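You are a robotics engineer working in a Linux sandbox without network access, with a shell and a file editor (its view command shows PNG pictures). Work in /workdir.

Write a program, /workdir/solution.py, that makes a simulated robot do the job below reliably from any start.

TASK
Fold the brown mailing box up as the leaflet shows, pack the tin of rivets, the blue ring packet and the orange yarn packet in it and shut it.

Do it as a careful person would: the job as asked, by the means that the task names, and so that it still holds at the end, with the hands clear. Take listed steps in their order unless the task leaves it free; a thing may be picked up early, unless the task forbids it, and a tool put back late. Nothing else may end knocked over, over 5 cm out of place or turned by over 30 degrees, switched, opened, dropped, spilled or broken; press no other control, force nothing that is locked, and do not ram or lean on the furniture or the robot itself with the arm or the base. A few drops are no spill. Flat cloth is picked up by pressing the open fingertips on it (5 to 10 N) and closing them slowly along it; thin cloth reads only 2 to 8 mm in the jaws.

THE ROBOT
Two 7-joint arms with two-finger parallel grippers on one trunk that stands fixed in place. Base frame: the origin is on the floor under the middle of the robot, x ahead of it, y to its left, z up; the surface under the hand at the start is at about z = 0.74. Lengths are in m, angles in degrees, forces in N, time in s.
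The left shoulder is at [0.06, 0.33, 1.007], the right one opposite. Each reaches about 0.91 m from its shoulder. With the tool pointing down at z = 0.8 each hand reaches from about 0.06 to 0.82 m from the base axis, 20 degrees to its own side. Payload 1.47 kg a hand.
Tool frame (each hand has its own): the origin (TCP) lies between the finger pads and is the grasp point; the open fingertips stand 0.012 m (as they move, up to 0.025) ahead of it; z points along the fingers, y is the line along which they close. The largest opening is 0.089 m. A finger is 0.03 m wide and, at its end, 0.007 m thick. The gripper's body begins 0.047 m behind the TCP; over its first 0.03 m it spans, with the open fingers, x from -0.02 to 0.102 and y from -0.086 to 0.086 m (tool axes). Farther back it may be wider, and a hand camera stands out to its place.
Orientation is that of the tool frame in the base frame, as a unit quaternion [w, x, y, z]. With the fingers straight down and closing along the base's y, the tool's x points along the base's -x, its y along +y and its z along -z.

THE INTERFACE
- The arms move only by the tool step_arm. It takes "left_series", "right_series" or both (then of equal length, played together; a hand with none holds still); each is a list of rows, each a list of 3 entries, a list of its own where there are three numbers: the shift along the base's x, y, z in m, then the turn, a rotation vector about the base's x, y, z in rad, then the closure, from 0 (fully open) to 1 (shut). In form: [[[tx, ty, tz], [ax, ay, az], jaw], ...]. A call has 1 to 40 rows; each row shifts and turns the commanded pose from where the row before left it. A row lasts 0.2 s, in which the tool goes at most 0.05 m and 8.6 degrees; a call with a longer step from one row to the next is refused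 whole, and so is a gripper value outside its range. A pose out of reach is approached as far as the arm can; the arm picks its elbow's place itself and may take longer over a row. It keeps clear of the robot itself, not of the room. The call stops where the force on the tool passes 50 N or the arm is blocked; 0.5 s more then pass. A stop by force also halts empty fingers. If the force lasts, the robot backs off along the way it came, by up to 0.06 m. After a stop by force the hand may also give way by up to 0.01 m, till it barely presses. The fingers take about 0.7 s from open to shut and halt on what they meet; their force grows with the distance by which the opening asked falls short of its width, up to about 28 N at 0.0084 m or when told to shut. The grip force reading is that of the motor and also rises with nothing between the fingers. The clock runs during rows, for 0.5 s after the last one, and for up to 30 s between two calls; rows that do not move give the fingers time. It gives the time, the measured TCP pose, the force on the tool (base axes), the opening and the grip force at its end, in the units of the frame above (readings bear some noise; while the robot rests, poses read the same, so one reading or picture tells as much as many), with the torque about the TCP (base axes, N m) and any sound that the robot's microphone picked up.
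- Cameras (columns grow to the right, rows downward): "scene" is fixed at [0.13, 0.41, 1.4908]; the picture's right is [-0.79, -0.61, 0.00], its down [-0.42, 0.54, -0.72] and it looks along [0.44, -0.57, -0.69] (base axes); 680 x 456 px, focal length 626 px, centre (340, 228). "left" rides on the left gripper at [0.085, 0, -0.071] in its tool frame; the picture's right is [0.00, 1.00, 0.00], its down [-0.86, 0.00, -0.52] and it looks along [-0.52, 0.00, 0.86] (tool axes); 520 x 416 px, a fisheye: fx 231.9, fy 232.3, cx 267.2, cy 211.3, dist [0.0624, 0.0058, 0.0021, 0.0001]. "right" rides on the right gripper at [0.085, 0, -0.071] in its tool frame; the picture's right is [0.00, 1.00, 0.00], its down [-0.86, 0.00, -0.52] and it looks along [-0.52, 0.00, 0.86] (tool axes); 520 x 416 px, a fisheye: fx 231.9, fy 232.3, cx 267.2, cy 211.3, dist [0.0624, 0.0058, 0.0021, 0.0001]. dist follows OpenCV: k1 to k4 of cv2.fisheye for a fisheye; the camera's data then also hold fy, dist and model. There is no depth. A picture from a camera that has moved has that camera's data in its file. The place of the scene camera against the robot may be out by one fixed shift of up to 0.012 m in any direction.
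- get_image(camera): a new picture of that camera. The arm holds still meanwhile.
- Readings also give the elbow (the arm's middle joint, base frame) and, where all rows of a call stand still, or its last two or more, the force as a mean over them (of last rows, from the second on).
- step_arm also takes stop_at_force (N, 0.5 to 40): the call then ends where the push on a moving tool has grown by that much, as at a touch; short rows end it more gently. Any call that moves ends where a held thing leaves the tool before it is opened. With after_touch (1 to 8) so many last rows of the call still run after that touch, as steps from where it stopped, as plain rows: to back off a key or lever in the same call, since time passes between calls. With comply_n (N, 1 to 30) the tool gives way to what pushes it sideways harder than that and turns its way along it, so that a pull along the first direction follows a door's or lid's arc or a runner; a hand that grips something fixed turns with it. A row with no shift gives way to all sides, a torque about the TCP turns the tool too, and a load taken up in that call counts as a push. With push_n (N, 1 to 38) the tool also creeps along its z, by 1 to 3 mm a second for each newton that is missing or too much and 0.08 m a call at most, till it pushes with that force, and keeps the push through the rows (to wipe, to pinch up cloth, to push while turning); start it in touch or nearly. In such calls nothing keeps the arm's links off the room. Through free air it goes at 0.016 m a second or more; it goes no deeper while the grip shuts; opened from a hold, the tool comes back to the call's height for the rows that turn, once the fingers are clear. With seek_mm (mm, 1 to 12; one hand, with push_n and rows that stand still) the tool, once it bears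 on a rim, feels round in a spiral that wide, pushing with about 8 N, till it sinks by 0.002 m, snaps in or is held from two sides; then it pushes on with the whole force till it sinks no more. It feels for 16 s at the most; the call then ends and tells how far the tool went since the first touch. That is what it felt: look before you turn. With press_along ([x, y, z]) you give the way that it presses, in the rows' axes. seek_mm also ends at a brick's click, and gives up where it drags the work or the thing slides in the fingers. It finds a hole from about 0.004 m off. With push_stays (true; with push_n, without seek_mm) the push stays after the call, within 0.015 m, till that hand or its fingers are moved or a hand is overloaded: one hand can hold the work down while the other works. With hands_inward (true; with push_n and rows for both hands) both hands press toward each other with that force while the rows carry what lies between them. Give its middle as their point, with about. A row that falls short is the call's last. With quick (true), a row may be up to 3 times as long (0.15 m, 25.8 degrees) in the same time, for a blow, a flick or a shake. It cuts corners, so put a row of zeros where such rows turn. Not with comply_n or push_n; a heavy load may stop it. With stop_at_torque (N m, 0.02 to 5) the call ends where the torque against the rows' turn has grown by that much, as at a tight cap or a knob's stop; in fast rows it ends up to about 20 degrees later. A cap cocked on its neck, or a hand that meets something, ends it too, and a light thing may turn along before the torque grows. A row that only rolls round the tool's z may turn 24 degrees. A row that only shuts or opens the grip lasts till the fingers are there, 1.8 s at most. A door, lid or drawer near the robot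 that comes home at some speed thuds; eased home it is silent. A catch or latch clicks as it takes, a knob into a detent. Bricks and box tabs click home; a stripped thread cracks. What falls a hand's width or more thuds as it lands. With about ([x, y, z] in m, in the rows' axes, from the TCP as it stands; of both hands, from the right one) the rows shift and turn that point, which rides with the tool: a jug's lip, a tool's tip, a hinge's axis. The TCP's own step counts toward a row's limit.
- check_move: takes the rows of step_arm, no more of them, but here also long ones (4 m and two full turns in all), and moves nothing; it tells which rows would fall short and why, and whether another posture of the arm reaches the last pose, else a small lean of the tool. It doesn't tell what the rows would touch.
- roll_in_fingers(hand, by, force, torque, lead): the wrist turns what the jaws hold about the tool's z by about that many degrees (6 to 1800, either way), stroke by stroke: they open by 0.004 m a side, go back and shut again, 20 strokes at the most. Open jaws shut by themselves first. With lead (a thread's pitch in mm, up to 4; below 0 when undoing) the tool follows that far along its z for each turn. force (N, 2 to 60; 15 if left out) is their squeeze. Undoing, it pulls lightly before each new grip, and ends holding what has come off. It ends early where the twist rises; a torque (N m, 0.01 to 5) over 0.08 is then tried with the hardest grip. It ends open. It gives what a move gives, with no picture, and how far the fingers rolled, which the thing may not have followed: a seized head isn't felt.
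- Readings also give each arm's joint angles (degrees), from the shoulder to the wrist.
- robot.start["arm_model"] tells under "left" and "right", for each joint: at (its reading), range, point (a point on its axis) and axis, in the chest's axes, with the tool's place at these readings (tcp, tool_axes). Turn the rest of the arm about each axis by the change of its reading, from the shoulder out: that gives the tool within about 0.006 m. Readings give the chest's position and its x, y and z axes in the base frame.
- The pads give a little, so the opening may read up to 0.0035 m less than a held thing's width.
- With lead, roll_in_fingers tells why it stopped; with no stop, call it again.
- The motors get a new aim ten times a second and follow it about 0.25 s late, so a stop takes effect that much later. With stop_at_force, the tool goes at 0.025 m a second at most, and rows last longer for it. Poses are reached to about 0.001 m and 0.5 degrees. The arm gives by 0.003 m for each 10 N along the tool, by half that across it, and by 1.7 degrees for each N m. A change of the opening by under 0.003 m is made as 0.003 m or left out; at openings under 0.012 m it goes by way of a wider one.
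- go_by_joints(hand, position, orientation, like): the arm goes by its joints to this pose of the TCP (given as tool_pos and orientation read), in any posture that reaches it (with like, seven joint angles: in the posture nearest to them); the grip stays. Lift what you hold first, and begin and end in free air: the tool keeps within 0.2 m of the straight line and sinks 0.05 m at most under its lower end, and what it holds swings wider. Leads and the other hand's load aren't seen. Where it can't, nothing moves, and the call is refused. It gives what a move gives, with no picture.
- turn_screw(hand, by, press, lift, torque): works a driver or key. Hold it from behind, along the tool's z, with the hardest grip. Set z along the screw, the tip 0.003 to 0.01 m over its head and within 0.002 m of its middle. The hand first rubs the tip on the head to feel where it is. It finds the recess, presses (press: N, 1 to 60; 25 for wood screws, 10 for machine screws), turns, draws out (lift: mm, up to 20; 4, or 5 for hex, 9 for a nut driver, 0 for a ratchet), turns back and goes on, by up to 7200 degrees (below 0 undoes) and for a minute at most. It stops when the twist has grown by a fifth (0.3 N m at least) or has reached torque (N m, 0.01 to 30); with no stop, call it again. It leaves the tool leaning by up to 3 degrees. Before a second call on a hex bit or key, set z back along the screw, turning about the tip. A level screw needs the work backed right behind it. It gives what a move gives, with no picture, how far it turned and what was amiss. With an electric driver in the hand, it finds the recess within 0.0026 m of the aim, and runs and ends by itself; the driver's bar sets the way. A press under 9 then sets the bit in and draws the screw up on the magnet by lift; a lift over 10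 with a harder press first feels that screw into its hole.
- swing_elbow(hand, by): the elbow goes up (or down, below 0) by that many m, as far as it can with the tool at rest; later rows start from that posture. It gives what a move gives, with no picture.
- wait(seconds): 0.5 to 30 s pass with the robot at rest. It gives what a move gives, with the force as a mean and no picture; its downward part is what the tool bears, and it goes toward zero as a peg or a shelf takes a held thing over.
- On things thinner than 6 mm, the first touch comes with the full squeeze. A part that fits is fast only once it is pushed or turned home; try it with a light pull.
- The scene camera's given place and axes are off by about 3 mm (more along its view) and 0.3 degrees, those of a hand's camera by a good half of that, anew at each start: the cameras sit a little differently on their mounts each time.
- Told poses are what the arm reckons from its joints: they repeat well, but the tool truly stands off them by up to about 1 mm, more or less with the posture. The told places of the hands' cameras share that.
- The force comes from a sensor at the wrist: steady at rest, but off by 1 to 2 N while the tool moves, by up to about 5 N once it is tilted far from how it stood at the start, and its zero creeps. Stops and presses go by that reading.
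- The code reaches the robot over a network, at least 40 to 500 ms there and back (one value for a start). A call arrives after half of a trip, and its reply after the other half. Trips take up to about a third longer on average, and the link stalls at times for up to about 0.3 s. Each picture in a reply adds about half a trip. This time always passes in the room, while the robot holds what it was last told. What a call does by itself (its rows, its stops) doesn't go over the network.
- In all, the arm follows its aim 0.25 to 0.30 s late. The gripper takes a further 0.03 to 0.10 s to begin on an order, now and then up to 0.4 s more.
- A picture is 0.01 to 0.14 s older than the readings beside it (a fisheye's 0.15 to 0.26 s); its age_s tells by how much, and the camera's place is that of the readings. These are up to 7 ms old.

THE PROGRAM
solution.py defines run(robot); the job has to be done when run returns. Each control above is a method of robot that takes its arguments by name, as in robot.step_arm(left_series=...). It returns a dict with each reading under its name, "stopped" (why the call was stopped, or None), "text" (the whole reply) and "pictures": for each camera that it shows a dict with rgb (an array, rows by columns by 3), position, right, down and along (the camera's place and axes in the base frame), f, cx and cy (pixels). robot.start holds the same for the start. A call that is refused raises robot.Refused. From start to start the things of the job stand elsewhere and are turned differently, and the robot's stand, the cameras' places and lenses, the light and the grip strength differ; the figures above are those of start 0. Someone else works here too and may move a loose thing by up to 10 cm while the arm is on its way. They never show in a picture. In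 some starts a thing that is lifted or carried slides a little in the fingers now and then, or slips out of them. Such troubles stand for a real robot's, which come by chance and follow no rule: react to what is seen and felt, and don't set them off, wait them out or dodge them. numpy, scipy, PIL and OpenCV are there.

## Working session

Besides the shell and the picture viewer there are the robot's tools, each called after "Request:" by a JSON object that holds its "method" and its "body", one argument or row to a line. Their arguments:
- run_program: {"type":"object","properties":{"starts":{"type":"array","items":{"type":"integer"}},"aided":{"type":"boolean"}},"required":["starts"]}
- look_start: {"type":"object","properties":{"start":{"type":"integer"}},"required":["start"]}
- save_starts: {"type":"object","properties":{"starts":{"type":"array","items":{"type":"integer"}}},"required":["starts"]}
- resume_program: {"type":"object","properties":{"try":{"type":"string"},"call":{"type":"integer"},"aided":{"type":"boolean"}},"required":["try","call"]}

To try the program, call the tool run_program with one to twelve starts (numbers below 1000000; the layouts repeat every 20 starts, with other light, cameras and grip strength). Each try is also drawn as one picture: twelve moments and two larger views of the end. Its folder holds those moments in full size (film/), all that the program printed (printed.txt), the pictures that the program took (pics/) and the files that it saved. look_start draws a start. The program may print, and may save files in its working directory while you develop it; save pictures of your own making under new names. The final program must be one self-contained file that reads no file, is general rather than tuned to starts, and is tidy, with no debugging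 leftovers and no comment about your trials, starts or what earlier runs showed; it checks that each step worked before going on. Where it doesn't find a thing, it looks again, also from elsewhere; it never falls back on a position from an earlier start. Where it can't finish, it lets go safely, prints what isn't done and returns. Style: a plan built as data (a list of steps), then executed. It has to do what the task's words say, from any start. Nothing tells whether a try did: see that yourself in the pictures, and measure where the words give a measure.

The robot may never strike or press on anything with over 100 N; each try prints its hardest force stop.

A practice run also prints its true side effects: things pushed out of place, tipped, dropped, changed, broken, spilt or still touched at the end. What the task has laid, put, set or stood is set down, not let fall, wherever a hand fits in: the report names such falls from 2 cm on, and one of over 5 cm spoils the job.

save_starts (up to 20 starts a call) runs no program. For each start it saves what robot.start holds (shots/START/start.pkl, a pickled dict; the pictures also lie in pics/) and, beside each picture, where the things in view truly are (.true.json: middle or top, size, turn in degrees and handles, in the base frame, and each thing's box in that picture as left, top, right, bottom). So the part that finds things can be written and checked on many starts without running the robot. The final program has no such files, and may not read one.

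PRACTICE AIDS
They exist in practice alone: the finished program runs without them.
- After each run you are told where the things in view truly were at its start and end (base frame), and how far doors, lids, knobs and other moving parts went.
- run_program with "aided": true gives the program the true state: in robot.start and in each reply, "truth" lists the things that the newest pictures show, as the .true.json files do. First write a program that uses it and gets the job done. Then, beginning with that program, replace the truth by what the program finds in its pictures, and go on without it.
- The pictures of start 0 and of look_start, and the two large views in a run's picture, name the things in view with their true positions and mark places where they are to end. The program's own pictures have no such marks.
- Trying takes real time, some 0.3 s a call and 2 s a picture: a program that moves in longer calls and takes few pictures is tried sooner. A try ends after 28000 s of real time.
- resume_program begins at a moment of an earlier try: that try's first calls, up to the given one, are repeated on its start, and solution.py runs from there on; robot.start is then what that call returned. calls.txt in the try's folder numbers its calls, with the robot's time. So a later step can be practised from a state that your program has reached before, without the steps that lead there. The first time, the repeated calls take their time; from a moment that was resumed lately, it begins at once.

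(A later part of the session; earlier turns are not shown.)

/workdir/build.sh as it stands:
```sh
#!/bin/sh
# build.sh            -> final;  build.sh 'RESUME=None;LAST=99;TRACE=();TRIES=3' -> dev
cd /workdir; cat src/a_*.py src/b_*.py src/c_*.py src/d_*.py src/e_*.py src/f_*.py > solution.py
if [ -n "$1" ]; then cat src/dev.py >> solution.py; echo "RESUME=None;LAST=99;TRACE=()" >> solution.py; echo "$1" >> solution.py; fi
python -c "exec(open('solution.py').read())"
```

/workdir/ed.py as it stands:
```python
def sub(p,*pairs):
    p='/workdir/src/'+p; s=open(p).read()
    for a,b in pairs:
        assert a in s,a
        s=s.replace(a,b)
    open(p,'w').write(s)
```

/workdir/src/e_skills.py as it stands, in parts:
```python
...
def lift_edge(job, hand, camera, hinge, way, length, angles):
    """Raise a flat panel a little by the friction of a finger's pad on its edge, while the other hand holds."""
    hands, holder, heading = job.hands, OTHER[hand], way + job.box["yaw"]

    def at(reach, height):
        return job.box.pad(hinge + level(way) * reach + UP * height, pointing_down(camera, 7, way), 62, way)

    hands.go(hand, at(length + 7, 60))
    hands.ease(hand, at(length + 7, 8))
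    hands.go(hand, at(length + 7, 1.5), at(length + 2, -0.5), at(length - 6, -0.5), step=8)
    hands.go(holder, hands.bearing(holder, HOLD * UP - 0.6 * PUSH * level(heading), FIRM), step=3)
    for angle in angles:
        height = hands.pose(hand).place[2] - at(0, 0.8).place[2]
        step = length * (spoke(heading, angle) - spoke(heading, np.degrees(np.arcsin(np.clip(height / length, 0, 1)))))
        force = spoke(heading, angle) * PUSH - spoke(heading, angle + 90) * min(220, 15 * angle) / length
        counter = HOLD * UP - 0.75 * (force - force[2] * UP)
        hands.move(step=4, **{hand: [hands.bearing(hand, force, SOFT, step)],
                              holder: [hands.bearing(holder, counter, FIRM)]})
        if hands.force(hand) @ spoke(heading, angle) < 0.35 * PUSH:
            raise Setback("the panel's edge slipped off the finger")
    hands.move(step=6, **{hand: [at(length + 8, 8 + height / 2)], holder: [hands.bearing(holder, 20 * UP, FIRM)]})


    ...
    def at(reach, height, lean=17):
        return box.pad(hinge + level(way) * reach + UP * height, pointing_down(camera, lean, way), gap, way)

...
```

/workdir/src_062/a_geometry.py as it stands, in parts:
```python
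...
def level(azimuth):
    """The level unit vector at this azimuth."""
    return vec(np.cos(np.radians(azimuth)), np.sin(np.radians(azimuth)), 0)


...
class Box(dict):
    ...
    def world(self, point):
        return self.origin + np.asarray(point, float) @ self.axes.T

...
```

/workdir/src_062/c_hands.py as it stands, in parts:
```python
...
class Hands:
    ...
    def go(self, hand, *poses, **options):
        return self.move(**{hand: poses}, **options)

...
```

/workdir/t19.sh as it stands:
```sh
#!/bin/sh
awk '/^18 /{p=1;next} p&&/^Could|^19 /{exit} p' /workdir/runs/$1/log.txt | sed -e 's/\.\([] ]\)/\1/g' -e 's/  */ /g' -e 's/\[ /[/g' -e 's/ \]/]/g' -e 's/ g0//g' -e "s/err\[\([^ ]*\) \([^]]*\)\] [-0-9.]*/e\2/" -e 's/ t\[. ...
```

Request:
{"method": "run_program", "body": {
  "starts": [304,300,317,313,316,319,324,320],
  "aided": true
}}

```text
start 304: the program ran to its end; ended at 170 s after 85 calls; force stops 0; side effects: none; picture: runs/066_start304/film.png
truly, at the start (base frame, m): brown mailing box middle [0.665, -0.262, 0.741], turned -173.0 degrees; tin of rivets middle [0.517, 0.032, 0.754], turned -40.0 degrees; brown mailing box inside top [0.665, -0.263, 0.743], turned -173.0 degrees; blue ring packet middle [0.569, 0.093, 0.754], turned -40.0 degrees; orange yarn packet middle [0.619, 0.153, 0.754], turned -40.0 degrees; brown mailing box right side middle [0.566, -0.275, 0.741], turned to -0.0 degrees (shut 90.0, open 0.0); brown mailing box right front ear middle [0.553, -0.174, 0.741], turned to -0.0 degrees (shut 90.0, open 0.0); brown mailing box right back ear middle [0.579, -0.372, 0.741], turned to 0.0 degrees (shut 90.0, open 0.0); brown mailing box front wall middle [0.652, -0.163, 0.741], turned to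 -0.0 degrees (shut 90.0, open 0.0); brown mailing box back wall middle [0.677, -0.36, 0.741], turned to -0.0 degrees (shut 90.0, open 0.0); brown mailing box wall top middle [0.648, -0.138, 0.741], turned to -0.0 degrees (shut 90.0, open 0.0); brown mailing box right lid wing middle [0.602, -0.468, 0.741], turned to 0.0 degrees (shut 90.0, open 0.0); brown mailing box inner wall middle [0.645, -0.112, 0.741], turned to 0.0 degrees (shut 90.0, open 0.0); brown mailing box lid middle [0.69, -0.453, 0.741], turned to 0.0 degrees (shut 90.0, open 0.0); brown mailing box left side middle [0.763, -0.249, 0.741], turned to -0.0 degrees (shut 90.0, open 0.0); small picking board middle [0.569, 0.093, 0.743], turned -40.0 degrees
truly, at the end (base frame, m): brown mailing box middle [0.51, -0.23, 0.741], turned -177.0 degrees; tin of rivets middle [0.517, 0.032, 0.754], turned -40.0 degrees; brown mailing box inside top [0.51, -0.232, 0.743], turned -177.0 degrees; blue ring packet middle [0.569, 0.093, 0.754], turned -40.0 degrees; orange yarn packet middle [0.619, 0.153, 0.754], turned -40.0 degrees; brown mailing box right back ear middle [0.432, -0.334, 0.763], turned to 0.1 degrees (shut 90.0, open 0.0); brown mailing box right front ear middle [0.421, -0.133, 0.763], turned to 0.0 degrees (shut 90.0, open 0.0); brown mailing box wall top middle [0.504, -0.105, 0.742], turned to -0.0 degrees (shut 90.0, open 0.0); brown mailing box inner wall middle [0.502, -0.08, 0.742], turned to -0.0 degrees (shut 90.0, open 0.0); brown mailing box back wall middle [0.516, -0.33, 0.742], turned to 0.1 degrees (shut 90.0, open 0.0); brown mailing box front wall middle [0.505, -0.131, 0.742], turned to 0.1 degrees (shut 90.0, open 0.0); brown mailing box lid middle [0.521, -0.423, 0.742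], turned to -0.1 degrees (shut 90.0, open 0.0); brown mailing box right side middle [0.427, -0.235, 0.763], turned to 71.7 degrees (shut 90.0, open 0.0); brown mailing box left front ear middle [0.604, -0.123, 0.742], turned to 0.1 degrees (shut 90.0, open 0.0); brown mailing box right lid wing middle [0.432, -0.431, 0.742], turned to 0.1 degrees (shut 90.0, open 0.0); brown mailing box left back ear middle [0.615, -0.324, 0.742], turned to 0.3 degrees (shut 90.0, open 0.0)
truly, parts that move: brown mailing box right side turns from 90 (shut) to 0 (open) degrees: -0 at the start, -0 to 122.7 on the way, 71.7 at the end; brown mailing box right front ear turns from 90 (shut) to 0 (open) degrees: -0 at the start, -0 to -0 on the way, 0 at the end; brown mailing box right back ear turns from 90 (shut) to 0 (open) degrees: 0 at the start, 0 to 0.1 on the way, 0.1 at the end; brown mailing box front wall turns from 90 (shut) to 0 (open) degrees: -0 at the start, -0 to 0.1 on the way, 0.1 at the end; brown mailing box back wall turns from 90 (shut) to 0 (open) degrees: -0 at the start, -0 to 0.1 on the way, 0.1 at the end; brown mailing box wall top turns from 90 (shut) to 0 (open) degrees: -0 at the start, -0 to -0 on the way, -0 at the end; brown mailing box right lid wing turns from 90 (shut) to 0 (open) degrees: 0 at the start, 0 to 0.1 on the way, 0.1 at the end; brown mailing box inner wall turns from 90 (shut) to 0 (open) degrees: 0 at the start, 0 to 0 on the way, -0 at the end

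start 300: the program ran to its end; ended at 162 s after 86 calls; force stops 0; side effects: none; picture: runs/066_start300/film.png
truly, at the start (base frame, m): brown mailing box middle [0.569, -0.113, 0.741], turned 158.0 degrees; tin of rivets middle [0.588, 0.152, 0.754], turned -38.0 degrees; brown mailing box inside top [0.568, -0.114, 0.743], turned 158.0 degrees; blue ring packet middle [0.638, 0.215, 0.754], turned -38.0 degrees; orange yarn packet middle [0.686, 0.276, 0.754], turned -38.0 degrees; brown mailing box back wall middle [0.532, -0.205, 0.741], turned to -0.0 degrees (shut 90.0, open 0.0); brown mailing box right back ear middle [0.441, -0.167, 0.741], turned to 0.0 degrees (shut 90.0, open 0.0); brown mailing box lid middle [0.497, -0.292, 0.741], turned to 0.0 degrees (shut 90.0, open 0.0); brown mailing box right side middle [0.477, -0.076, 0.741], turned to 0.0 degrees (shut 90.0, open 0.0); brown mailing box right lid wing middle [0.413, -0.262, 0.741], turned to 0.0 degrees (shut 90.0, open 0.0); brown mailing box left back ear middle [0.624, -0.241, 0.741], turned to 0.0 degrees (shut 90.0, open 0.0); brown mailing box left side middle [0.661, -0.149, 0.741], turned to -0.0 degrees (shut 90.0, open 0.0); brown mailing box left lid wing middle [0.579, -0.328, 0.741], turned to 0.0 degrees (shut 90.0, open 0.0); brown mailing box front wall middle [0.606, -0.02, 0.741], turned to -0.0 degrees (shut 90.0, open 0.0); brown mailing box lid flap middle [0.464, -0.375, 0.741], turned to 0.0 degrees (shut 90.0, open 0.0); brown mailing box right front ear middle [0.515, 0.019, 0.741], turned to -0.0 degrees (shut 90.0, open 0.0)
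truly, at the end (base frame, m): brown mailing box middle [0.527, -0.133, 0.741], turned 179.0 degrees; tin of rivets middle [0.588, 0.152, 0.754], turned -38.0 degrees; brown mailing box inside top [0.527, -0.134, 0.743], turned 179.0 degrees; blue ring packet middle [0.638, 0.215, 0.754], turned -38.0 degrees; orange yarn packet middle [0.686, 0.276, 0.754], turned -38.0 degrees; brown mailing box right back ear middle [0.442, -0.229, 0.763], turned to 0.1 degrees (shut 90.0, open 0.0); brown mailing box right front ear middle [0.447, -0.029, 0.763], turned to 0.0 degrees (shut 90.0, open 0.0); brown mailing box inner wall middle [0.531, 0.018, 0.742], turned to -0.0 degrees (shut 90.0, open 0.0); brown mailing box wall top middle [0.53, -0.007, 0.742], turned to -0.0 degrees (shut 90.0, open 0.0); brown mailing box back wall middle [0.525, -0.232, 0.742], turned to 0.0 degrees (shut 90.0, open 0.0); brown mailing box front wall middle [0.53, -0.033, 0.742], turned to 0.0 degrees (shut 90.0, open 0.0); brown mailing box lid middle [0.523, -0.326, 0.742], turned to -0.1 degrees (shut 90.0, open 0.0); brown mailing box right side middle [0.444, -0.131, 0.763], turned to 73.4 degrees (shut 90.0, open 0.0); brown mailing box right lid wing middle [0.434, -0.327, 0.742], turned to 0.1 degrees (shut 90.0, open 0.0); brown mailing box left front ear middle [0.629, -0.033, 0.742], turned to 0.1 degrees (shut 90.0, open 0.0); brown mailing box left back ear middle [0.624, -0.234, 0.742], turned to 0.1 degrees (shut 90.0, open 0.0)
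truly, parts that move: brown mailing box back wall turns from 90 (shut) to 0 (open) degrees: -0 at the start, -0 to 0.1 on the way, 0 at the end; brown mailing box right back ear turns from 90 (shut) to 0 (open) degrees: 0 at the start, 0 to 0.1 on the way, 0.1 at the end; brown mailing box lid turns from 90 (shut) to 0 (open) degrees: 0 at the start, -0.1 to 0 on the way, -0.1 at the end; brown mailing box right side turns from 90 (shut) to 0 (open) degrees: 0 at the start, 0 to 125.2 on the way, 73.4 at the end; brown mailing box right lid wing turns from 90 (shut) to 0 (open) degrees: 0 at the start, 0 to 0.1 on the way, 0.1 at the end; brown mailing box left back ear turns from 90 (shut) to 0 (open) degrees: 0 at the start, 0 to 0.1 on the way, 0.1 at the end; brown mailing box left side turns from 90 (shut) to 0 (open) degrees: -0 at the start, -0 to 0.1 on the way, 0.1 at the end; brown mailing box left lid wing turns from 90 (shut) to 0 (open) degrees: 0 at the start, 0 to 0.1 on the way, 0.1 at the end

start 317: the program ran to its end; ended at 186 s after 98 calls; force stops 0; side effects: none; picture: runs/066_start317/film.png
truly, at the start (base frame, m): brown mailing box middle [0.561, -0.275, 0.741], turned -159.0 degrees; tin of rivets middle [0.52, 0.025, 0.754], turned -8.0 degrees; brown mailing box inside top [0.561, -0.277, 0.743], turned -159.0 degrees; blue ring packet middle [0.531, 0.104, 0.754], turned -8.0 degrees; orange yarn packet middle [0.541, 0.182, 0.754], turned -8.0 degrees; small picking board middle [0.531, 0.104, 0.743], turned -8.0 degrees; brown mailing box right front ear middle [0.431, -0.216, 0.741], turned to -0.0 degrees (shut 90.0, open 0.0); brown mailing box front wall middle [0.525, -0.183, 0.741], turned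 to -0.0 degrees (shut 90.0, open 0.0); brown mailing box wall top middle [0.515, -0.159, 0.741], turned to -0.0 degrees (shut 90.0, open 0.0); brown mailing box inner wall middle [0.506, -0.135, 0.741], turned to 0.0 degrees (shut 90.0, open 0.0); brown mailing box right side middle [0.468, -0.311, 0.741], turned to -0.0 degrees (shut 90.0, open 0.0); brown mailing box left front ear middle [0.616, -0.144, 0.741], turned to -0.0 degrees (shut 90.0, open 0.0); red club t-shirt middle [0.611, 0.428, 0.77], its own corners (two of the hem, then the upper outer ends) [[0.577, 0.412, 0.747], [0.604, 0.41, 0.741], [0.669, 0.342, 0.741], [0.583, 0.528, 0.741]], the middle of its top edge [0.653, 0.454, 0.741], 21% lying open; brown mailing box left side middle [0.653, -0.239, 0.741], turned to -0.0 degrees (shut 90.0, open 0.0); brown mailing box right back ear middle [0.504, -0.403, 0.741], turned to 0.0 degrees (shut 90.0, open 0.0); brown mailing box back wall middle [0.597, -0.368, 0.741], turned to -0.0 degrees (shut 90.0, open 0.0)
truly, at the end (base frame, m): brown mailing box middle [0.463, -0.229, 0.742], turned -176.0 degrees; tin of rivets middle [0.52, 0.025, 0.754], turned -8.0 degrees; brown mailing box inside top [0.463, -0.23, 0.743], turned -176.0 degrees; blue ring packet middle [0.531, 0.104, 0.754], turned -8.0 degrees; orange yarn packet middle [0.541, 0.182, 0.754], turned -8.0 degrees; brown mailing box right back ear middle [0.388, -0.333, 0.763], turned to 0.2 degrees (shut 90.0, open 0.0); brown mailing box right front ear middle [0.373, -0.133, 0.763], turned to 0.1 degrees (shut 90.0, open 0.0); brown mailing box back wall middle [0.47, -0.328, 0.742], turned to 0.1 degrees (shut 90.0, open 0.0); brown mailing box inner wall middle [0.452, -0.078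, 0.742], turned to -0.0 degrees (shut 90.0, open 0.0); brown mailing box wall top middle [0.454, -0.104, 0.742], turned to -0.0 degrees (shut 90.0, open 0.0); brown mailing box front wall middle [0.456, -0.13, 0.742], turned to 0.1 degrees (shut 90.0, open 0.0); brown mailing box lid middle [0.477, -0.421, 0.742], turned to -0.1 degrees (shut 90.0, open 0.0); brown mailing box right side middle [0.38, -0.235, 0.763], turned to 74.0 degrees (shut 90.0, open 0.0); brown mailing box left back ear middle [0.569, -0.32, 0.742], turned to 0.3 degrees (shut 90.0, open 0.0); brown mailing box right lid wing middle [0.389, -0.431, 0.742], turned to 0.2 degrees (shut 90.0, open 0.0); brown mailing box left front ear middle [0.554, -0.12, 0.742], turned to 0.1 degrees (shut 90.0, open 0.0)
truly, parts that move: brown mailing box right front ear turns from 90 (shut) to 0 (open) degrees: -0 at the start, -0 to 0.1 on the way, 0.1 at the end; brown mailing box front wall turns from 90 (shut) to 0 (open) degrees: -0 at the start, -0 to 0.1 on the way, 0.1 at the end; brown mailing box wall top turns from 90 (shut) to 0 (open) degrees: -0 at the start, -0 to -0 on the way, -0 at the end; brown mailing box inner wall turns from 90 (shut) to 0 (open) degrees: 0 at the start, 0 to 0 on the way, -0 at the end; brown mailing box right side turns from 90 (shut) to 0 (open) degrees: -0 at the start, -0 to 127 on the way, 74 at the end; brown mailing box left front ear turns from 90 (shut) to 0 (open) degrees: -0 at the start, -0 to 0.1 on the way, 0.1 at the end; brown mailing box left side turns from 90 (shut) to 0 (open) degrees: -0 at the start, -0 to 0.3 on the way, 0.2 at the end; brown mailing box right back ear turns from 90 (shut) to 0 (open) degrees: 0 at the start, 0 to 0.2 on the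 way, 0.2 at the end

start 313: the program ran to its end; ended at 199 s after 113 calls; force stops 0; side effects: none; picture: runs/066_start313/film.png
truly, at the start (base frame, m): brown mailing box middle [0.576, -0.317, 0.741], turned 175.0 degrees; tin of rivets middle [0.632, 0.195, 0.754], turned 145.0 degrees; brown mailing box inside top [0.576, -0.318, 0.743], turned 175.0 degrees; blue ring packet middle [0.586, 0.129, 0.754], turned 145.0 degrees; orange yarn packet middle [0.542, 0.065, 0.754], turned 145.0 degrees; brown mailing box right front ear middle [0.486, -0.206, 0.741], turned to -0.0 degrees (shut 90.0, open 0.0); brown mailing box right side middle [0.477, -0.308, 0.741], turned to -0.0 degrees (shut 90.0, open 0.0); brown mailing box front wall middle [0.585, -0.218, 0.741], turned to -0.0 degrees (shut 90.0, open 0.0); brown mailing box wall top middle [0.587, -0.192, 0.741], turned to -0.0 degrees (shut 90.0, open 0.0); brown mailing box inner wall middle [0.589, -0.166, 0.741], turned to 0.0 degrees (shut 90.0, open 0.0); small picking board middle [0.586, 0.129, 0.743], turned 145.0 degrees; brown mailing box right back ear middle [0.469, -0.406, 0.741], turned to 0.0 degrees (shut 90.0, open 0.0); brown mailing box left front ear middle [0.683, -0.224, 0.741], turned to -0.0 degrees (shut 90.0, open 0.0); brown mailing box back wall middle [0.567, -0.415, 0.741], turned to -0.0 degrees (shut 90.0, open 0.0); brown mailing box left side middle [0.675, -0.325, 0.741], turned to -0.0 degrees (shut 90.0, open 0.0); red club t-shirt middle [0.611, 0.378, 0.77], its own corners (two of the hem, then the upper outer ends) [[0.577, 0.362, 0.747], [0.604, 0.36, 0.741], [0.669, 0.292, 0.741], [0.583, 0.478, 0.741]], the middle of its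 top edge [0.654, 0.403, 0.741], 21% lying open
truly, at the end (base frame, m): brown mailing box middle [0.469, -0.194, 0.742], turned -179.0 degrees; tin of rivets middle [0.632, 0.195, 0.754], turned 145.0 degrees; brown mailing box inside top [0.469, -0.195, 0.743], turned -179.0 degrees; blue ring packet middle [0.586, 0.129, 0.754], turned 145.0 degrees; orange yarn packet middle [0.542, 0.065, 0.754], turned 145.0 degrees; brown mailing box right back ear middle [0.388, -0.294, 0.763], turned to 0.1 degrees (shut 90.0, open 0.0); brown mailing box right front ear middle [0.384, -0.094, 0.763], turned to 0.1 degrees (shut 90.0, open 0.0); brown mailing box inner wall middle [0.466, -0.043, 0.742], turned to -0.0 degrees (shut 90.0, open 0.0); brown mailing box wall top middle [0.467, -0.069, 0.742], turned to -0.0 degrees (shut 90.0, open 0.0); brown mailing box back wall middle [0.471, -0.293, 0.742], turned to 0.0 degrees (shut 90.0, open 0.0); brown mailing box front wall middle [0.467, -0.094, 0.742], turned to 0.1 degrees (shut 90.0, open 0.0); brown mailing box lid middle [0.473, -0.387, 0.742], turned to -0.0 degrees (shut 90.0, open 0.0); brown mailing box right side middle [0.386, -0.195, 0.763], turned to 72.6 degrees (shut 90.0, open 0.0); brown mailing box left front ear middle [0.566, -0.09, 0.742], turned to 0.0 degrees (shut 90.0, open 0.0); brown mailing box right lid wing middle [0.384, -0.392, 0.742], turned to 0.2 degrees (shut 90.0, open 0.0); brown mailing box left back ear middle [0.57, -0.29, 0.742], turned to 0.3 degrees (shut 90.0, open 0.0)
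truly, parts that move: brown mailing box right front ear turns from 90 (shut) to 0 (open) degrees: -0 at the start, -0 to 0.1 on the way, 0.1 at the end; brown mailing box right side turns from 90 (shut) to 0 (open) degrees: -0 at the start, -0 to 124 on the way, 72.6 at the end; brown mailing box front wall turns from 90 (shut) to 0 (open) degrees: -0 at the start, -0 to 0.1 on the way, 0.1 at the end; brown mailing box wall top turns from 90 (shut) to 0 (open) degrees: -0 at the start, -0 to -0 on the way, -0 at the end; brown mailing box inner wall turns from 90 (shut) to 0 (open) degrees: 0 at the start, 0 to 0 on the way, -0 at the end; brown mailing box right back ear turns from 90 (shut) to 0 (open) degrees: 0 at the start, 0 to 0.1 on the way, 0.1 at the end; brown mailing box left front ear turns from 90 (shut) to 0 (open) degrees: -0 at the start, -0 to -0 on the way, 0 at the end; brown mailing box back wall turns from 90 (shut) to 0 (open) degrees: -0 at the start, -0 to 0.1 on the way, 0 at the end

start 316: the program ran to its end; ended at 148 s after 75 calls; force stops 0; side effects: none; picture: runs/066_start316/film.png
truly, at the start (base frame, m): brown mailing box middle [0.503, -0.243, 0.741], turned -169.0 degrees; tin of rivets middle [0.588, 0.115, 0.754], turned 99.0 degrees; brown mailing box inside top [0.503, -0.245, 0.743], turned -169.0 degrees; blue ring packet middle [0.509, 0.102, 0.754], turned 99.0 degrees; orange yarn packet middle [0.432, 0.09, 0.754], turned 99.0 degrees; brown mailing box left side middle [0.6, -0.225, 0.741], turned to -0.0 degrees (shut 90.0, open 0.0); brown mailing box left back ear middle [0.618, -0.322, 0.741], turned to 0.0 degrees (shut 90.0, open 0.0); brown mailing box left front ear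 middle [0.581, -0.125, 0.741], turned to -0.0 degrees (shut 90.0, open 0.0); brown mailing box back wall middle [0.521, -0.341, 0.741], turned to -0.0 degrees (shut 90.0, open 0.0); small picking board middle [0.509, 0.102, 0.743], turned 99.0 degrees; box folding leaflet middle [0.815, -0.114, 0.873], turned -74.0 degrees; brown mailing box front wall middle [0.484, -0.146, 0.741], turned to -0.0 degrees (shut 90.0, open 0.0); brown mailing box left lid wing middle [0.627, -0.419, 0.741], turned to 0.0 degrees (shut 90.0, open 0.0); brown mailing box wall top middle [0.479, -0.12, 0.741], turned to -0.0 degrees (shut 90.0, open 0.0); brown mailing box lid middle [0.539, -0.433, 0.741], turned to 0.0 degrees (shut 90.0, open 0.0); brown mailing box inner wall middle [0.474, -0.095, 0.741], turned to 0.0 degrees (shut 90.0, open 0.0)
truly, at the end (base frame, m): brown mailing box middle [0.466, -0.168, 0.742], turned -176.0 degrees; tin of rivets middle [0.588, 0.115, 0.754], turned 99.0 degrees; brown mailing box inside top [0.466, -0.17, 0.743], turned -176.0 degrees; blue ring packet middle [0.509, 0.102, 0.754], turned 99.0 degrees; orange yarn packet middle [0.432, 0.09, 0.754], turned 99.0 degrees; brown mailing box right back ear middle [0.389, -0.272, 0.763], turned to 0.1 degrees (shut 90.0, open 0.0); brown mailing box right front ear middle [0.376, -0.072, 0.763], turned to 0.0 degrees (shut 90.0, open 0.0); brown mailing box back wall middle [0.473, -0.267, 0.742], turned to -0.0 degrees (shut 90.0, open 0.0); brown mailing box inner wall middle [0.457, -0.018, 0.742], turned to -0.0 degrees (shut 90.0, open 0.0); brown mailing box wall top middle [0.458, -0.043, 0.742], turned to -0.0 degrees (shut 90.0, open 0.0); brown mailing box front wall middle [0.46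, -0.069, 0.742], turned to 0.1 degrees (shut 90.0, open 0.0); brown mailing box lid middle [0.479, -0.361, 0.741], turned to 0.0 degrees (shut 90.0, open 0.0); brown mailing box right side middle [0.382, -0.174, 0.763], turned to 70.3 degrees (shut 90.0, open 0.0); brown mailing box right lid wing middle [0.39, -0.37, 0.742], turned to 0.2 degrees (shut 90.0, open 0.0); brown mailing box left front ear middle [0.559, -0.06, 0.742], turned to 0.1 degrees (shut 90.0, open 0.0); brown mailing box left back ear middle [0.571, -0.26, 0.742], turned to 0.1 degrees (shut 90.0, open 0.0)
truly, parts that move: brown mailing box left side turns from 90 (shut) to 0 (open) degrees: -0 at the start, -0 to 0.1 on the way, 0.1 at the end; brown mailing box left back ear turns from 90 (shut) to 0 (open) degrees: 0 at the start, 0 to 0.1 on the way, 0.1 at the end; brown mailing box left front ear turns from 90 (shut) to 0 (open) degrees: -0 at the start, -0 to 0.1 on the way, 0.1 at the end; brown mailing box back wall turns from 90 (shut) to 0 (open) degrees: -0 at the start, -0 to 0.1 on the way, -0 at the end; brown mailing box front wall turns from 90 (shut) to 0 (open) degrees: -0 at the start, -0 to 0.2 on the way, 0.1 at the end; brown mailing box left lid wing turns from 90 (shut) to 0 (open) degrees: 0 at the start, 0 to 0.3 on the way, 0.3 at the end; brown mailing box wall top turns from 90 (shut) to 0 (open) degrees: -0 at the start, -0 to -0 on the way, -0 at the end; brown mailing box lid turns from 90 (shut) to 0 (open) degrees: 0 at the start, -0.1 to 0 on the way, 0 at the end

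start 319: the program ran to its end; ended at 150 s after 75 calls; force stops 0; side effects: none; picture: runs/066_start319/film.png
truly, at the start (base frame, m): brown mailing box middle [0.511, -0.177, 0.741], turned -179.0 degrees; tin of rivets middle [0.555, 0.134, 0.754], turned -97.0 degrees; brown mailing box inside top [0.511, -0.179, 0.743], turned -179.0 degrees; blue ring packet middle [0.634, 0.124, 0.754], turned -97.0 degrees; orange yarn packet middle [0.712, 0.114, 0.754], turned -97.0 degrees; small picking board middle [0.634, 0.124, 0.743], turned -97.0 degrees; brown mailing box right side middle [0.412, -0.178, 0.741], turned to -0.0 degrees (shut 90.0, open 0.0); brown mailing box right back ear middle [0.413, -0.277, 0.741], turned to 0.0 degrees (shut 90.0, open 0.0); red club t-shirt middle [0.611, 0.478, 0.77], its own corners (two of the hem, then the upper outer ends) [[0.577, 0.462, 0.747], [0.604, 0.46, 0.741], [0.669, 0.392, 0.741], [0.583, 0.578, 0.741]], the middle of its top edge [0.653, 0.504, 0.741], 21% lying open; brown mailing box inner wall middle [0.51, -0.027, 0.741], turned to 0.0 degrees (shut 90.0, open 0.0); brown mailing box right front ear middle [0.411, -0.077, 0.741], turned to -0.0 degrees (shut 90.0, open 0.0); brown mailing box back wall middle [0.512, -0.277, 0.741], turned to -0.0 degrees (shut 90.0, open 0.0); brown mailing box front wall middle [0.51, -0.078, 0.741], turned to -0.0 degrees (shut 90.0, open 0.0); brown mailing box wall top middle [0.51, -0.052, 0.741], turned to -0.0 degrees (shut 90.0, open 0.0); brown mailing box right lid wing middle [0.424, -0.374, 0.741], turned to 0.0 degrees (shut 90.0, open 0.0); brown mailing box left side middle [0.61, -0.177, 0.741], turned to -0.0 degrees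 (shut 90.0, open 0.0)
truly, at the end (base frame, m): brown mailing box middle [0.451, -0.133, 0.742], turned -178.0 degrees; tin of rivets middle [0.555, 0.134, 0.754], turned -97.0 degrees; brown mailing box inside top [0.451, -0.135, 0.743], turned -178.0 degrees; blue ring packet middle [0.634, 0.124, 0.754], turned -97.0 degrees; orange yarn packet middle [0.712, 0.114, 0.754], turned -97.0 degrees; brown mailing box right back ear middle [0.371, -0.234, 0.763], turned to 0.1 degrees (shut 90.0, open 0.0); brown mailing box right front ear middle [0.365, -0.034, 0.763], turned to 0.0 degrees (shut 90.0, open 0.0); brown mailing box inner wall middle [0.447, 0.017, 0.742], turned to -0.0 degrees (shut 90.0, open 0.0); brown mailing box wall top middle [0.447, -0.008, 0.742], turned to -0.0 degrees (shut 90.0, open 0.0); brown mailing box back wall middle [0.454, -0.232, 0.742], turned to -0.0 degrees (shut 90.0, open 0.0); brown mailing box front wall middle [0.448, -0.034, 0.742], turned to 0.3 degrees (shut 90.0, open 0.0); brown mailing box lid middle [0.457, -0.326, 0.742], turned to -0.0 degrees (shut 90.0, open 0.0); brown mailing box right side middle [0.368, -0.136, 0.763], turned to 72.3 degrees (shut 90.0, open 0.0); brown mailing box right lid wing middle [0.368, -0.332, 0.742], turned to 0.2 degrees (shut 90.0, open 0.0); brown mailing box left front ear middle [0.547, -0.028, 0.742], turned to 0.1 degrees (shut 90.0, open 0.0); brown mailing box left back ear middle [0.553, -0.229, 0.742], turned to 0.2 degrees (shut 90.0, open 0.0)
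truly, parts that move: brown mailing box right side turns from 90 (shut) to 0 (open) degrees: -0 at the start, -0 to 123.5 on the way, 72.3 at the end; brown mailing box right back ear turns from 90 (shut) to 0 (open) degrees: 0 at the start, 0 to 0.1 on the way, 0.1 at the end; brown mailing box inner wall turns from 90 (shut) to 0 (open) degrees: 0 at the start, 0 to 0 on the way, -0 at the end; brown mailing box right front ear turns from 90 (shut) to 0 (open) degrees: -0 at the start, -0 to -0 on the way, 0 at the end; brown mailing box back wall turns from 90 (shut) to 0 (open) degrees: -0 at the start, -0 to 0.1 on the way, -0 at the end; brown mailing box front wall turns from 90 (shut) to 0 (open) degrees: -0 at the start, -0 to 0.3 on the way, 0.3 at the end; brown mailing box wall top turns from 90 (shut) to 0 (open) degrees: -0 at the start, -0 to -0 on the way, -0 at the end; brown mailing box right lid wing turns from 90 (shut) to 0 (open) degrees: 0 at the start, 0 to 0.2 on the way, 0.2 at the end

start 324: the program ran to its end; ended at 177 s after 85 calls; force stops 0; side effects: none; picture: runs/066_start324/film.png
truly, at the start (base frame, m): brown mailing box middle [0.665, -0.262, 0.741], turned -173.0 degrees; tin of rivets middle [0.517, 0.032, 0.754], turned -40.0 degrees; brown mailing box inside top [0.665, -0.263, 0.743], turned -173.0 degrees; blue ring packet middle [0.569, 0.093, 0.754], turned -40.0 degrees; orange yarn packet middle [0.619, 0.153, 0.754], turned -40.0 degrees; small picking board middle [0.569, 0.093, 0.743], turned -40.0 degrees; brown mailing box right side middle [0.566, -0.275, 0.741], turned to -0.0 degrees (shut 90.0, open 0.0); brown mailing box right back ear middle [0.579, -0.372, 0.741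], turned to 0.0 degrees (shut 90.0, open 0.0); red club t-shirt middle [0.661, 0.428, 0.77], its own corners (two of the hem, then the upper outer ends) [[0.627, 0.413, 0.747], [0.654, 0.41, 0.741], [0.719, 0.342, 0.741], [0.633, 0.528, 0.741]], the middle of its top edge [0.703, 0.454, 0.741], 21% lying open; brown mailing box right front ear middle [0.553, -0.174, 0.741], turned to -0.0 degrees (shut 90.0, open 0.0); brown mailing box right lid wing middle [0.602, -0.468, 0.741], turned to 0.0 degrees (shut 90.0, open 0.0); brown mailing box back wall middle [0.677, -0.36, 0.741], turned to -0.0 degrees (shut 90.0, open 0.0); brown mailing box front wall middle [0.652, -0.163, 0.741], turned to -0.0 degrees (shut 90.0, open 0.0); brown mailing box wall top middle [0.648, -0.138, 0.741], turned to -0.0 degrees (shut 90.0, open 0.0); brown mailing box lid middle [0.69, -0.453, 0.741], turned to 0.0 degrees (shut 90.0, open 0.0); brown mailing box inner wall middle [0.645, -0.112, 0.741], turned to 0.0 degrees (shut 90.0, open 0.0)
truly, at the end (base frame, m): brown mailing box middle [0.493, -0.226, 0.742], turned -177.0 degrees; tin of rivets middle [0.517, 0.032, 0.754], turned -40.0 degrees; brown mailing box inside top [0.493, -0.228, 0.743], turned -177.0 degrees; blue ring packet middle [0.569, 0.093, 0.754], turned -40.0 degrees; orange yarn packet middle [0.619, 0.153, 0.754], turned -40.0 degrees; brown mailing box right back ear middle [0.415, -0.329, 0.763], turned to 0.1 degrees (shut 90.0, open 0.0); brown mailing box right front ear middle [0.405, -0.129, 0.763], turned to 0.0 degrees (shut 90.0, open 0.0); brown mailing box wall top middle [0.487, -0.101, 0.742], turned to -0.0 degrees (shut 90.0, open 0.0); brown mailing box inner wall middle [0.486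, -0.076, 0.742], turned to -0.0 degrees (shut 90.0, open 0.0); brown mailing box back wall middle [0.498, -0.326, 0.742], turned to 0.1 degrees (shut 90.0, open 0.0); brown mailing box front wall middle [0.488, -0.127, 0.742], turned to 0.1 degrees (shut 90.0, open 0.0); brown mailing box lid middle [0.503, -0.419, 0.742], turned to -0.1 degrees (shut 90.0, open 0.0); brown mailing box right side middle [0.41, -0.231, 0.763], turned to 73.7 degrees (shut 90.0, open 0.0); brown mailing box right lid wing middle [0.414, -0.427, 0.742], turned to 0.1 degrees (shut 90.0, open 0.0); brown mailing box left back ear middle [0.597, -0.32, 0.742], turned to 0.1 degrees (shut 90.0, open 0.0); brown mailing box left front ear middle [0.587, -0.12, 0.742], turned to 0.1 degrees (shut 90.0, open 0.0)
truly, parts that move: brown mailing box right side turns from 90 (shut) to 0 (open) degrees: -0 at the start, -0 to 125.7 on the way, 73.7 at the end; brown mailing box right back ear turns from 90 (shut) to 0 (open) degrees: 0 at the start, 0 to 0.1 on the way, 0.1 at the end; brown mailing box right front ear turns from 90 (shut) to 0 (open) degrees: -0 at the start, -0 to -0 on the way, 0 at the end; brown mailing box right lid wing turns from 90 (shut) to 0 (open) degrees: 0 at the start, 0 to 0.1 on the way, 0.1 at the end; brown mailing box back wall turns from 90 (shut) to 0 (open) degrees: -0 at the start, -0 to 0.1 on the way, 0.1 at the end; brown mailing box front wall turns from 90 (shut) to 0 (open) degrees: -0 at the start, -0 to 0.1 on the way, 0.1 at the end; brown mailing box wall top turns from 90 (shut) to 0 (open) degrees: -0 at the start, -0 to -0 on the way, -0 at the end; brown mailing box lid turns from 90 (shut) to 0 (open) degrees: 0 at the start, -0.1 to 0 on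 the way, -0.1 at the end

start 320: the program ran to its end; ended at 205 s after 106 calls; force stops 1, the hardest at 50 N; side effects: none; picture: runs/066_start320/film.png
truly, at the start (base frame, m): brown mailing box middle [0.569, -0.113, 0.741], turned 158.0 degrees; tin of rivets middle [0.588, 0.152, 0.754], turned -38.0 degrees; brown mailing box inside top [0.568, -0.114, 0.743], turned 158.0 degrees; blue ring packet middle [0.638, 0.215, 0.754], turned -38.0 degrees; orange yarn packet middle [0.686, 0.276, 0.754], turned -38.0 degrees; brown mailing box right back ear middle [0.441, -0.167, 0.741], turned to 0.0 degrees (shut 90.0, open 0.0); brown mailing box right lid wing middle [0.413, -0.262, 0.741], turned to 0.0 degrees (shut 90.0, open 0.0); small picking board middle [0.638, 0.215, 0.743], turned -38.0 degrees; brown mailing box back wall middle [0.532, -0.205, 0.741], turned to -0.0 degrees (shut 90.0, open 0.0); brown mailing box right side middle [0.477, -0.076, 0.741], turned to 0.0 degrees (shut 90.0, open 0.0); brown mailing box lid middle [0.497, -0.292, 0.741], turned to 0.0 degrees (shut 90.0, open 0.0); red club t-shirt middle [0.661, 0.478, 0.77], its own corners (two of the hem, then the upper outer ends) [[0.627, 0.463, 0.747], [0.654, 0.46, 0.741], [0.719, 0.392, 0.741], [0.633, 0.578, 0.741]], the middle of its top edge [0.703, 0.504, 0.741], 21% lying open; brown mailing box lid flap middle [0.464, -0.375, 0.741], turned to 0.0 degrees (shut 90.0, open 0.0); brown mailing box left back ear middle [0.624, -0.241, 0.741], turned to 0.0 degrees (shut 90.0, open 0.0); brown mailing box left lid wing middle [0.579, -0.328, 0.741], turned to 0.0 degrees (shut 90.0, open 0.0); brown mailing box right front ear middle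 [0.515, 0.019, 0.741], turned to -0.0 degrees (shut 90.0, open 0.0)
truly, at the end (base frame, m): brown mailing box middle [0.505, -0.133, 0.742], turned -180.0 degrees; tin of rivets middle [0.588, 0.152, 0.754], turned -38.0 degrees; brown mailing box inside top [0.505, -0.135, 0.743], turned -180.0 degrees; blue ring packet middle [0.638, 0.215, 0.754], turned -38.0 degrees; orange yarn packet middle [0.686, 0.276, 0.754], turned -38.0 degrees; brown mailing box right back ear middle [0.422, -0.232, 0.763], turned to 0.1 degrees (shut 90.0, open 0.0); brown mailing box right front ear middle [0.421, -0.032, 0.763], turned to 0.0 degrees (shut 90.0, open 0.0); brown mailing box inner wall middle [0.504, 0.018, 0.742], turned to -0.0 degrees (shut 90.0, open 0.0); brown mailing box wall top middle [0.504, -0.008, 0.742], turned to -0.0 degrees (shut 90.0, open 0.0); brown mailing box back wall middle [0.505, -0.232, 0.742], turned to 0.0 degrees (shut 90.0, open 0.0); brown mailing box front wall middle [0.504, -0.034, 0.742], turned to 0.4 degrees (shut 90.0, open 0.0); brown mailing box lid middle [0.505, -0.326, 0.742], turned to -0.0 degrees (shut 90.0, open 0.0); brown mailing box right side middle [0.421, -0.133, 0.763], turned to 72.2 degrees (shut 90.0, open 0.0); brown mailing box left front ear middle [0.603, -0.031, 0.742], turned to 0.0 degrees (shut 90.0, open 0.0); brown mailing box right lid wing middle [0.416, -0.329, 0.742], turned to 0.1 degrees (shut 90.0, open 0.0); brown mailing box left back ear middle [0.604, -0.231, 0.742], turned to 0.2 degrees (shut 90.0, open 0.0)
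truly, parts that move: brown mailing box right back ear turns from 90 (shut) to 0 (open) degrees: 0 at the start, 0 to 0.1 on the way, 0.1 at the end; brown mailing box right lid wing turns from 90 (shut) to 0 (open) degrees: 0 at the start, 0 to 0.1 on the way, 0.1 at the end; brown mailing box back wall turns from 90 (shut) to 0 (open) degrees: -0 at the start, -0 to 0.1 on the way, 0 at the end; brown mailing box right side turns from 90 (shut) to 0 (open) degrees: 0 at the start, 0 to 123.3 on the way, 72.2 at the end; brown mailing box lid turns from 90 (shut) to 0 (open) degrees: 0 at the start, -0.1 to 0 on the way, -0 at the end; brown mailing box lid flap turns from 90 (shut) to 0 (open) degrees: 0 at the start, 0 to 0.1 on the way, 0.1 at the end; brown mailing box left back ear turns from 90 (shut) to 0 (open) degrees: 0 at the start, 0 to 0.2 on the way, 0.2 at the end; brown mailing box left lid wing turns from 90 (shut) to 0 (open) degrees: 0 at the start, 0 to 0.1 on the way, 0.1 at the end
```

```bash
cd /workdir && for s in 304 300 317 313 316 319 324 320; do echo "== $s $(grep '^2 rate' runs/066_start$s/log.txt | grep -o '\[[^]]*\]' | head -1)"; sed -n '/^2 rate/,/^3 up/p' runs/066_start$s/log.txt | sed -e 's/  */ /g' -e 's/ g0 / /' -e 's/l\[[^]]*\]//' -e 's/err\[[^]]*\] [-0-9.]*//' | grep -e ' r\[' -e Could -e stopped | grep -v -e ' 6[0-9]\.\] g' -e ' 1[123]\.\] g62' | cut -c1-140 | (case $s in 313|320) head -9;; *) sed -n '1p;3p;4p;8p';; esac); done; grep -h -e Could -e 'drag:' runs/066*/log.txt | cut -c1-200
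```

```text
== 304 [514 -232 182]
 @68  F[ 2.3 -1.9 19.8] r[88. 12. 2.] g63 F[ 3.9 -0. 0.2]  
 @70  F[-7.3 2.5 20.4] r[86. 12. 2.] g65 F[12.8 0.9 1.6]  
 @71  F[-7.8 0.1 21.8] r[85. 13. 6.] g64 F[13.2 0.4 -1.2]  ns=5.0
 @75  F[-10.7 -0.2 25. ] r[68. 13. 37.] g65 F[13.1 2.1 9. ]  ns=51.3
== 300 [529 -133 177]
 @69  F[ 0.9 -0.2 20.9] r[87. 12. 4.] g64 F[6.6 0.9 5.4]  
 @71  F[-7.1 1.4 21.2] r[86. 12. 4.] g64 F[12.1 -0.1 0.5]  
 @72  F[-8.8 1.3 21.6] r[85. 13. 9.] g65 F[13.3 -0.4 -0.4]  ns=5.7
 @76  F[-11.6 1. 24.2] r[70. 13. 36.] g65 F[13.2 1. 7.2]  ns=46.0
== 317 [473 -231 182]
 @59  F[ 1.2 -1.8 20.6] r[91. 12. 3.] g65 F[ 9.9 -1. 2.8]  
 @61  F[-5.2 0.8 21.2] r[91. 12. 2.] g65 F[12.9 -1.5 0.1]  
 @62  F[-6.1 -0.2 23.1] r[91. 12. 3.] g64 F[ 12.3 1.2 -11.2]  
 @82  F[-3.1 1.9 20.4] r[88. 12. 2.] g64 F[ 5.6 -0.3 1.2]  ns=0.0
== 313 [476 -196 179]
 @56  F[ 0.8 -0.3 20.1] r[93. 11. 2.] g66 F[14.7 0.1 11.3]  
 @57  F[-2.4 0.2 21.1] r[93. 11. 2.] g66 F[15.2 -0.5 10.1]  
 @58  F[-4.9 -0.1 22.1] r[85. 12. 9.] g62 F[-0.1 -0.2 -0.6]  
Could not fold up the near side: the panel's edge slipped off the finger
 @76  F[ 1.2 -1.7 21.3] r[91. 11. 2.] g65 F[12.1 -0. 8.6]  ns=0.1
 @77  F[-2.7 1. 20.2] r[91. 11. 2.] g65 F[12.2 0.3 9. ]  ns=0.1
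 @78  F[-5.2 0.9 21.2] r[84. 12. 8.] g62 F[ 0.5 0.2 -0.3]  ns=0.0
Could not fold up the near side: the panel's edge slipped off the finger
 @96  F[ 1.6 -2.1 20.3] r[89. 12. 2.] g64 F[ 8.6 -0.6 6.1]  ns=0.1
== 316 [467 -169 182]
 @58  F[ 1.9 -2.3 22.6] r[87. 12. 3.] g64 F[6. 0.1 3.8]  
 @60  F[-6.9 2.2 20.4] r[86. 13. 2.] g64 F[10.5 -0.1 -0.4]  
 @61  F[-6.7 -1.1 23.7] r[84. 14. 6.] g64 F[12.5 1.4 -1.1]  ns=4.9
 @65  F[-11.1 0.4 24.3] r[68. 15. 36.] g65 F[12.6 2. 7.2]  ns=48.9
== 319 [452 -133 180]
 @58  F[ 1.9 -1. 21.7] r[87. 12. 3.] g63 F[ 5. -0.5 1.8]  
 @60  F[-7.2 1.7 21.5] r[85. 13. 3.] g65 F[12.2 -0.2 1.4]  
 @61  F[-7.4 -0.3 24.4] r[85. 13. 7.] g65 F[12.8 0.8 -1.6]  ns=5.5
 @65  F[-9.6 -0.7 26. ] r[68. 14. 37.] g65 F[13. 0.9 8.1]  ns=49.7
== 324 [497 -229 182]
 @68  F[ 1.4 -1.9 20.6] r[88. 12. 3.] g64 F[ 5.2 -0.8 1.9]  
 @70  F[-6.1 1.1 20.3] r[87. 13. 2.] g66 F[11.2 0.9 1.4]  
 @71  F[-8.4 0.4 21.6] r[85. 13. 7.] g66 F[13.3 0.1 -1.3]  ns=5.6
 @75  F[-9.4 -1.9 26.4] r[68. 14. 38.] g66 F[11.9 -0.6 8.1]  ns=51.8
== 320 [503 -134 178]
 @69  F[ 1.5 -0.9 21.9] r[88. 12. 3.] g63 F[3.7 0.1 0.4]  
 @70  F[-2.4 1. 21.1] r[88. 12. 3.] g64 F[5.4 0.7 3.3]  
 @71 ['stopped in row 2 (left hand): the force on the tool passed its limit at 50 N (the readings are from after the stop); the commanded po
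 @71  F[ 0.2 -0.6 1. ] r[86. 12. 3.] g62 F[-0.1 0.7 -0.2]  
Could not fold up the near side: stopped in row 2 (left hand): the force on the tool passed its limit at 50 N (the readings are from after t
 @89  F[ 1.9 -1. 21.5] r[88. 12. 3.] g64 F[ 5.7 -0.1 2.3]  ns=-0.0
 @90  F[-2.7 0.6 20.7] r[88. 12. 3.] g63 F[ 5.4 -0.1 1.2]  ns=-0.0
 @91  F[-6.5 0.8 20.9] r[86. 12. 2.] g65 F[12.8 1.2 1.2]  ns=-0.0
 @92  F[-7.7 0.8 21.7] r[85. 13. 7.] g65 F[13.3 1.2 -1.6]  ns=5.5
Could not fold up the near side: the panel's edge slipped off the finger
Could not fold up the near side: the panel's edge slipped off the finger
Could not fold up the near side: the panel's edge slipped off the finger
Could not fold up the near side: stopped in row 2 (left hand): the force on the tool passed its limit at 50 N (the readings are from after the stop); the commanded pose is now the measured one
```

```bash
cd /workdir
python - <<'E'
from ed import sub
sub('e_skills.py',
("""    hands.go(hand, at(length + 7, 60))
""","""    # The fingertip runs on the table, unless it could catch on the table's edge.
    low = -0.5 if job.box.world(hinge + level(way) * length)[0] > job.edge else 1.2
    hands.go(hand, at(length + 7, 60))
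"""),
("at(length + 7, 1.5), at(length + 2, -0.5), at(length - 6, -0.5), step=8)","at(length + 7, low), at(length - 6, low), step=7)"))
E
./build.sh 'LAST=3;TRACE=(3,);SPLIT=False;SHOW=["near side"];import random;PLAN[1].settings["insets"]=(random.SystemRandom().choice((85,106,108,110,112)),)'
```

```text
(no output)
```

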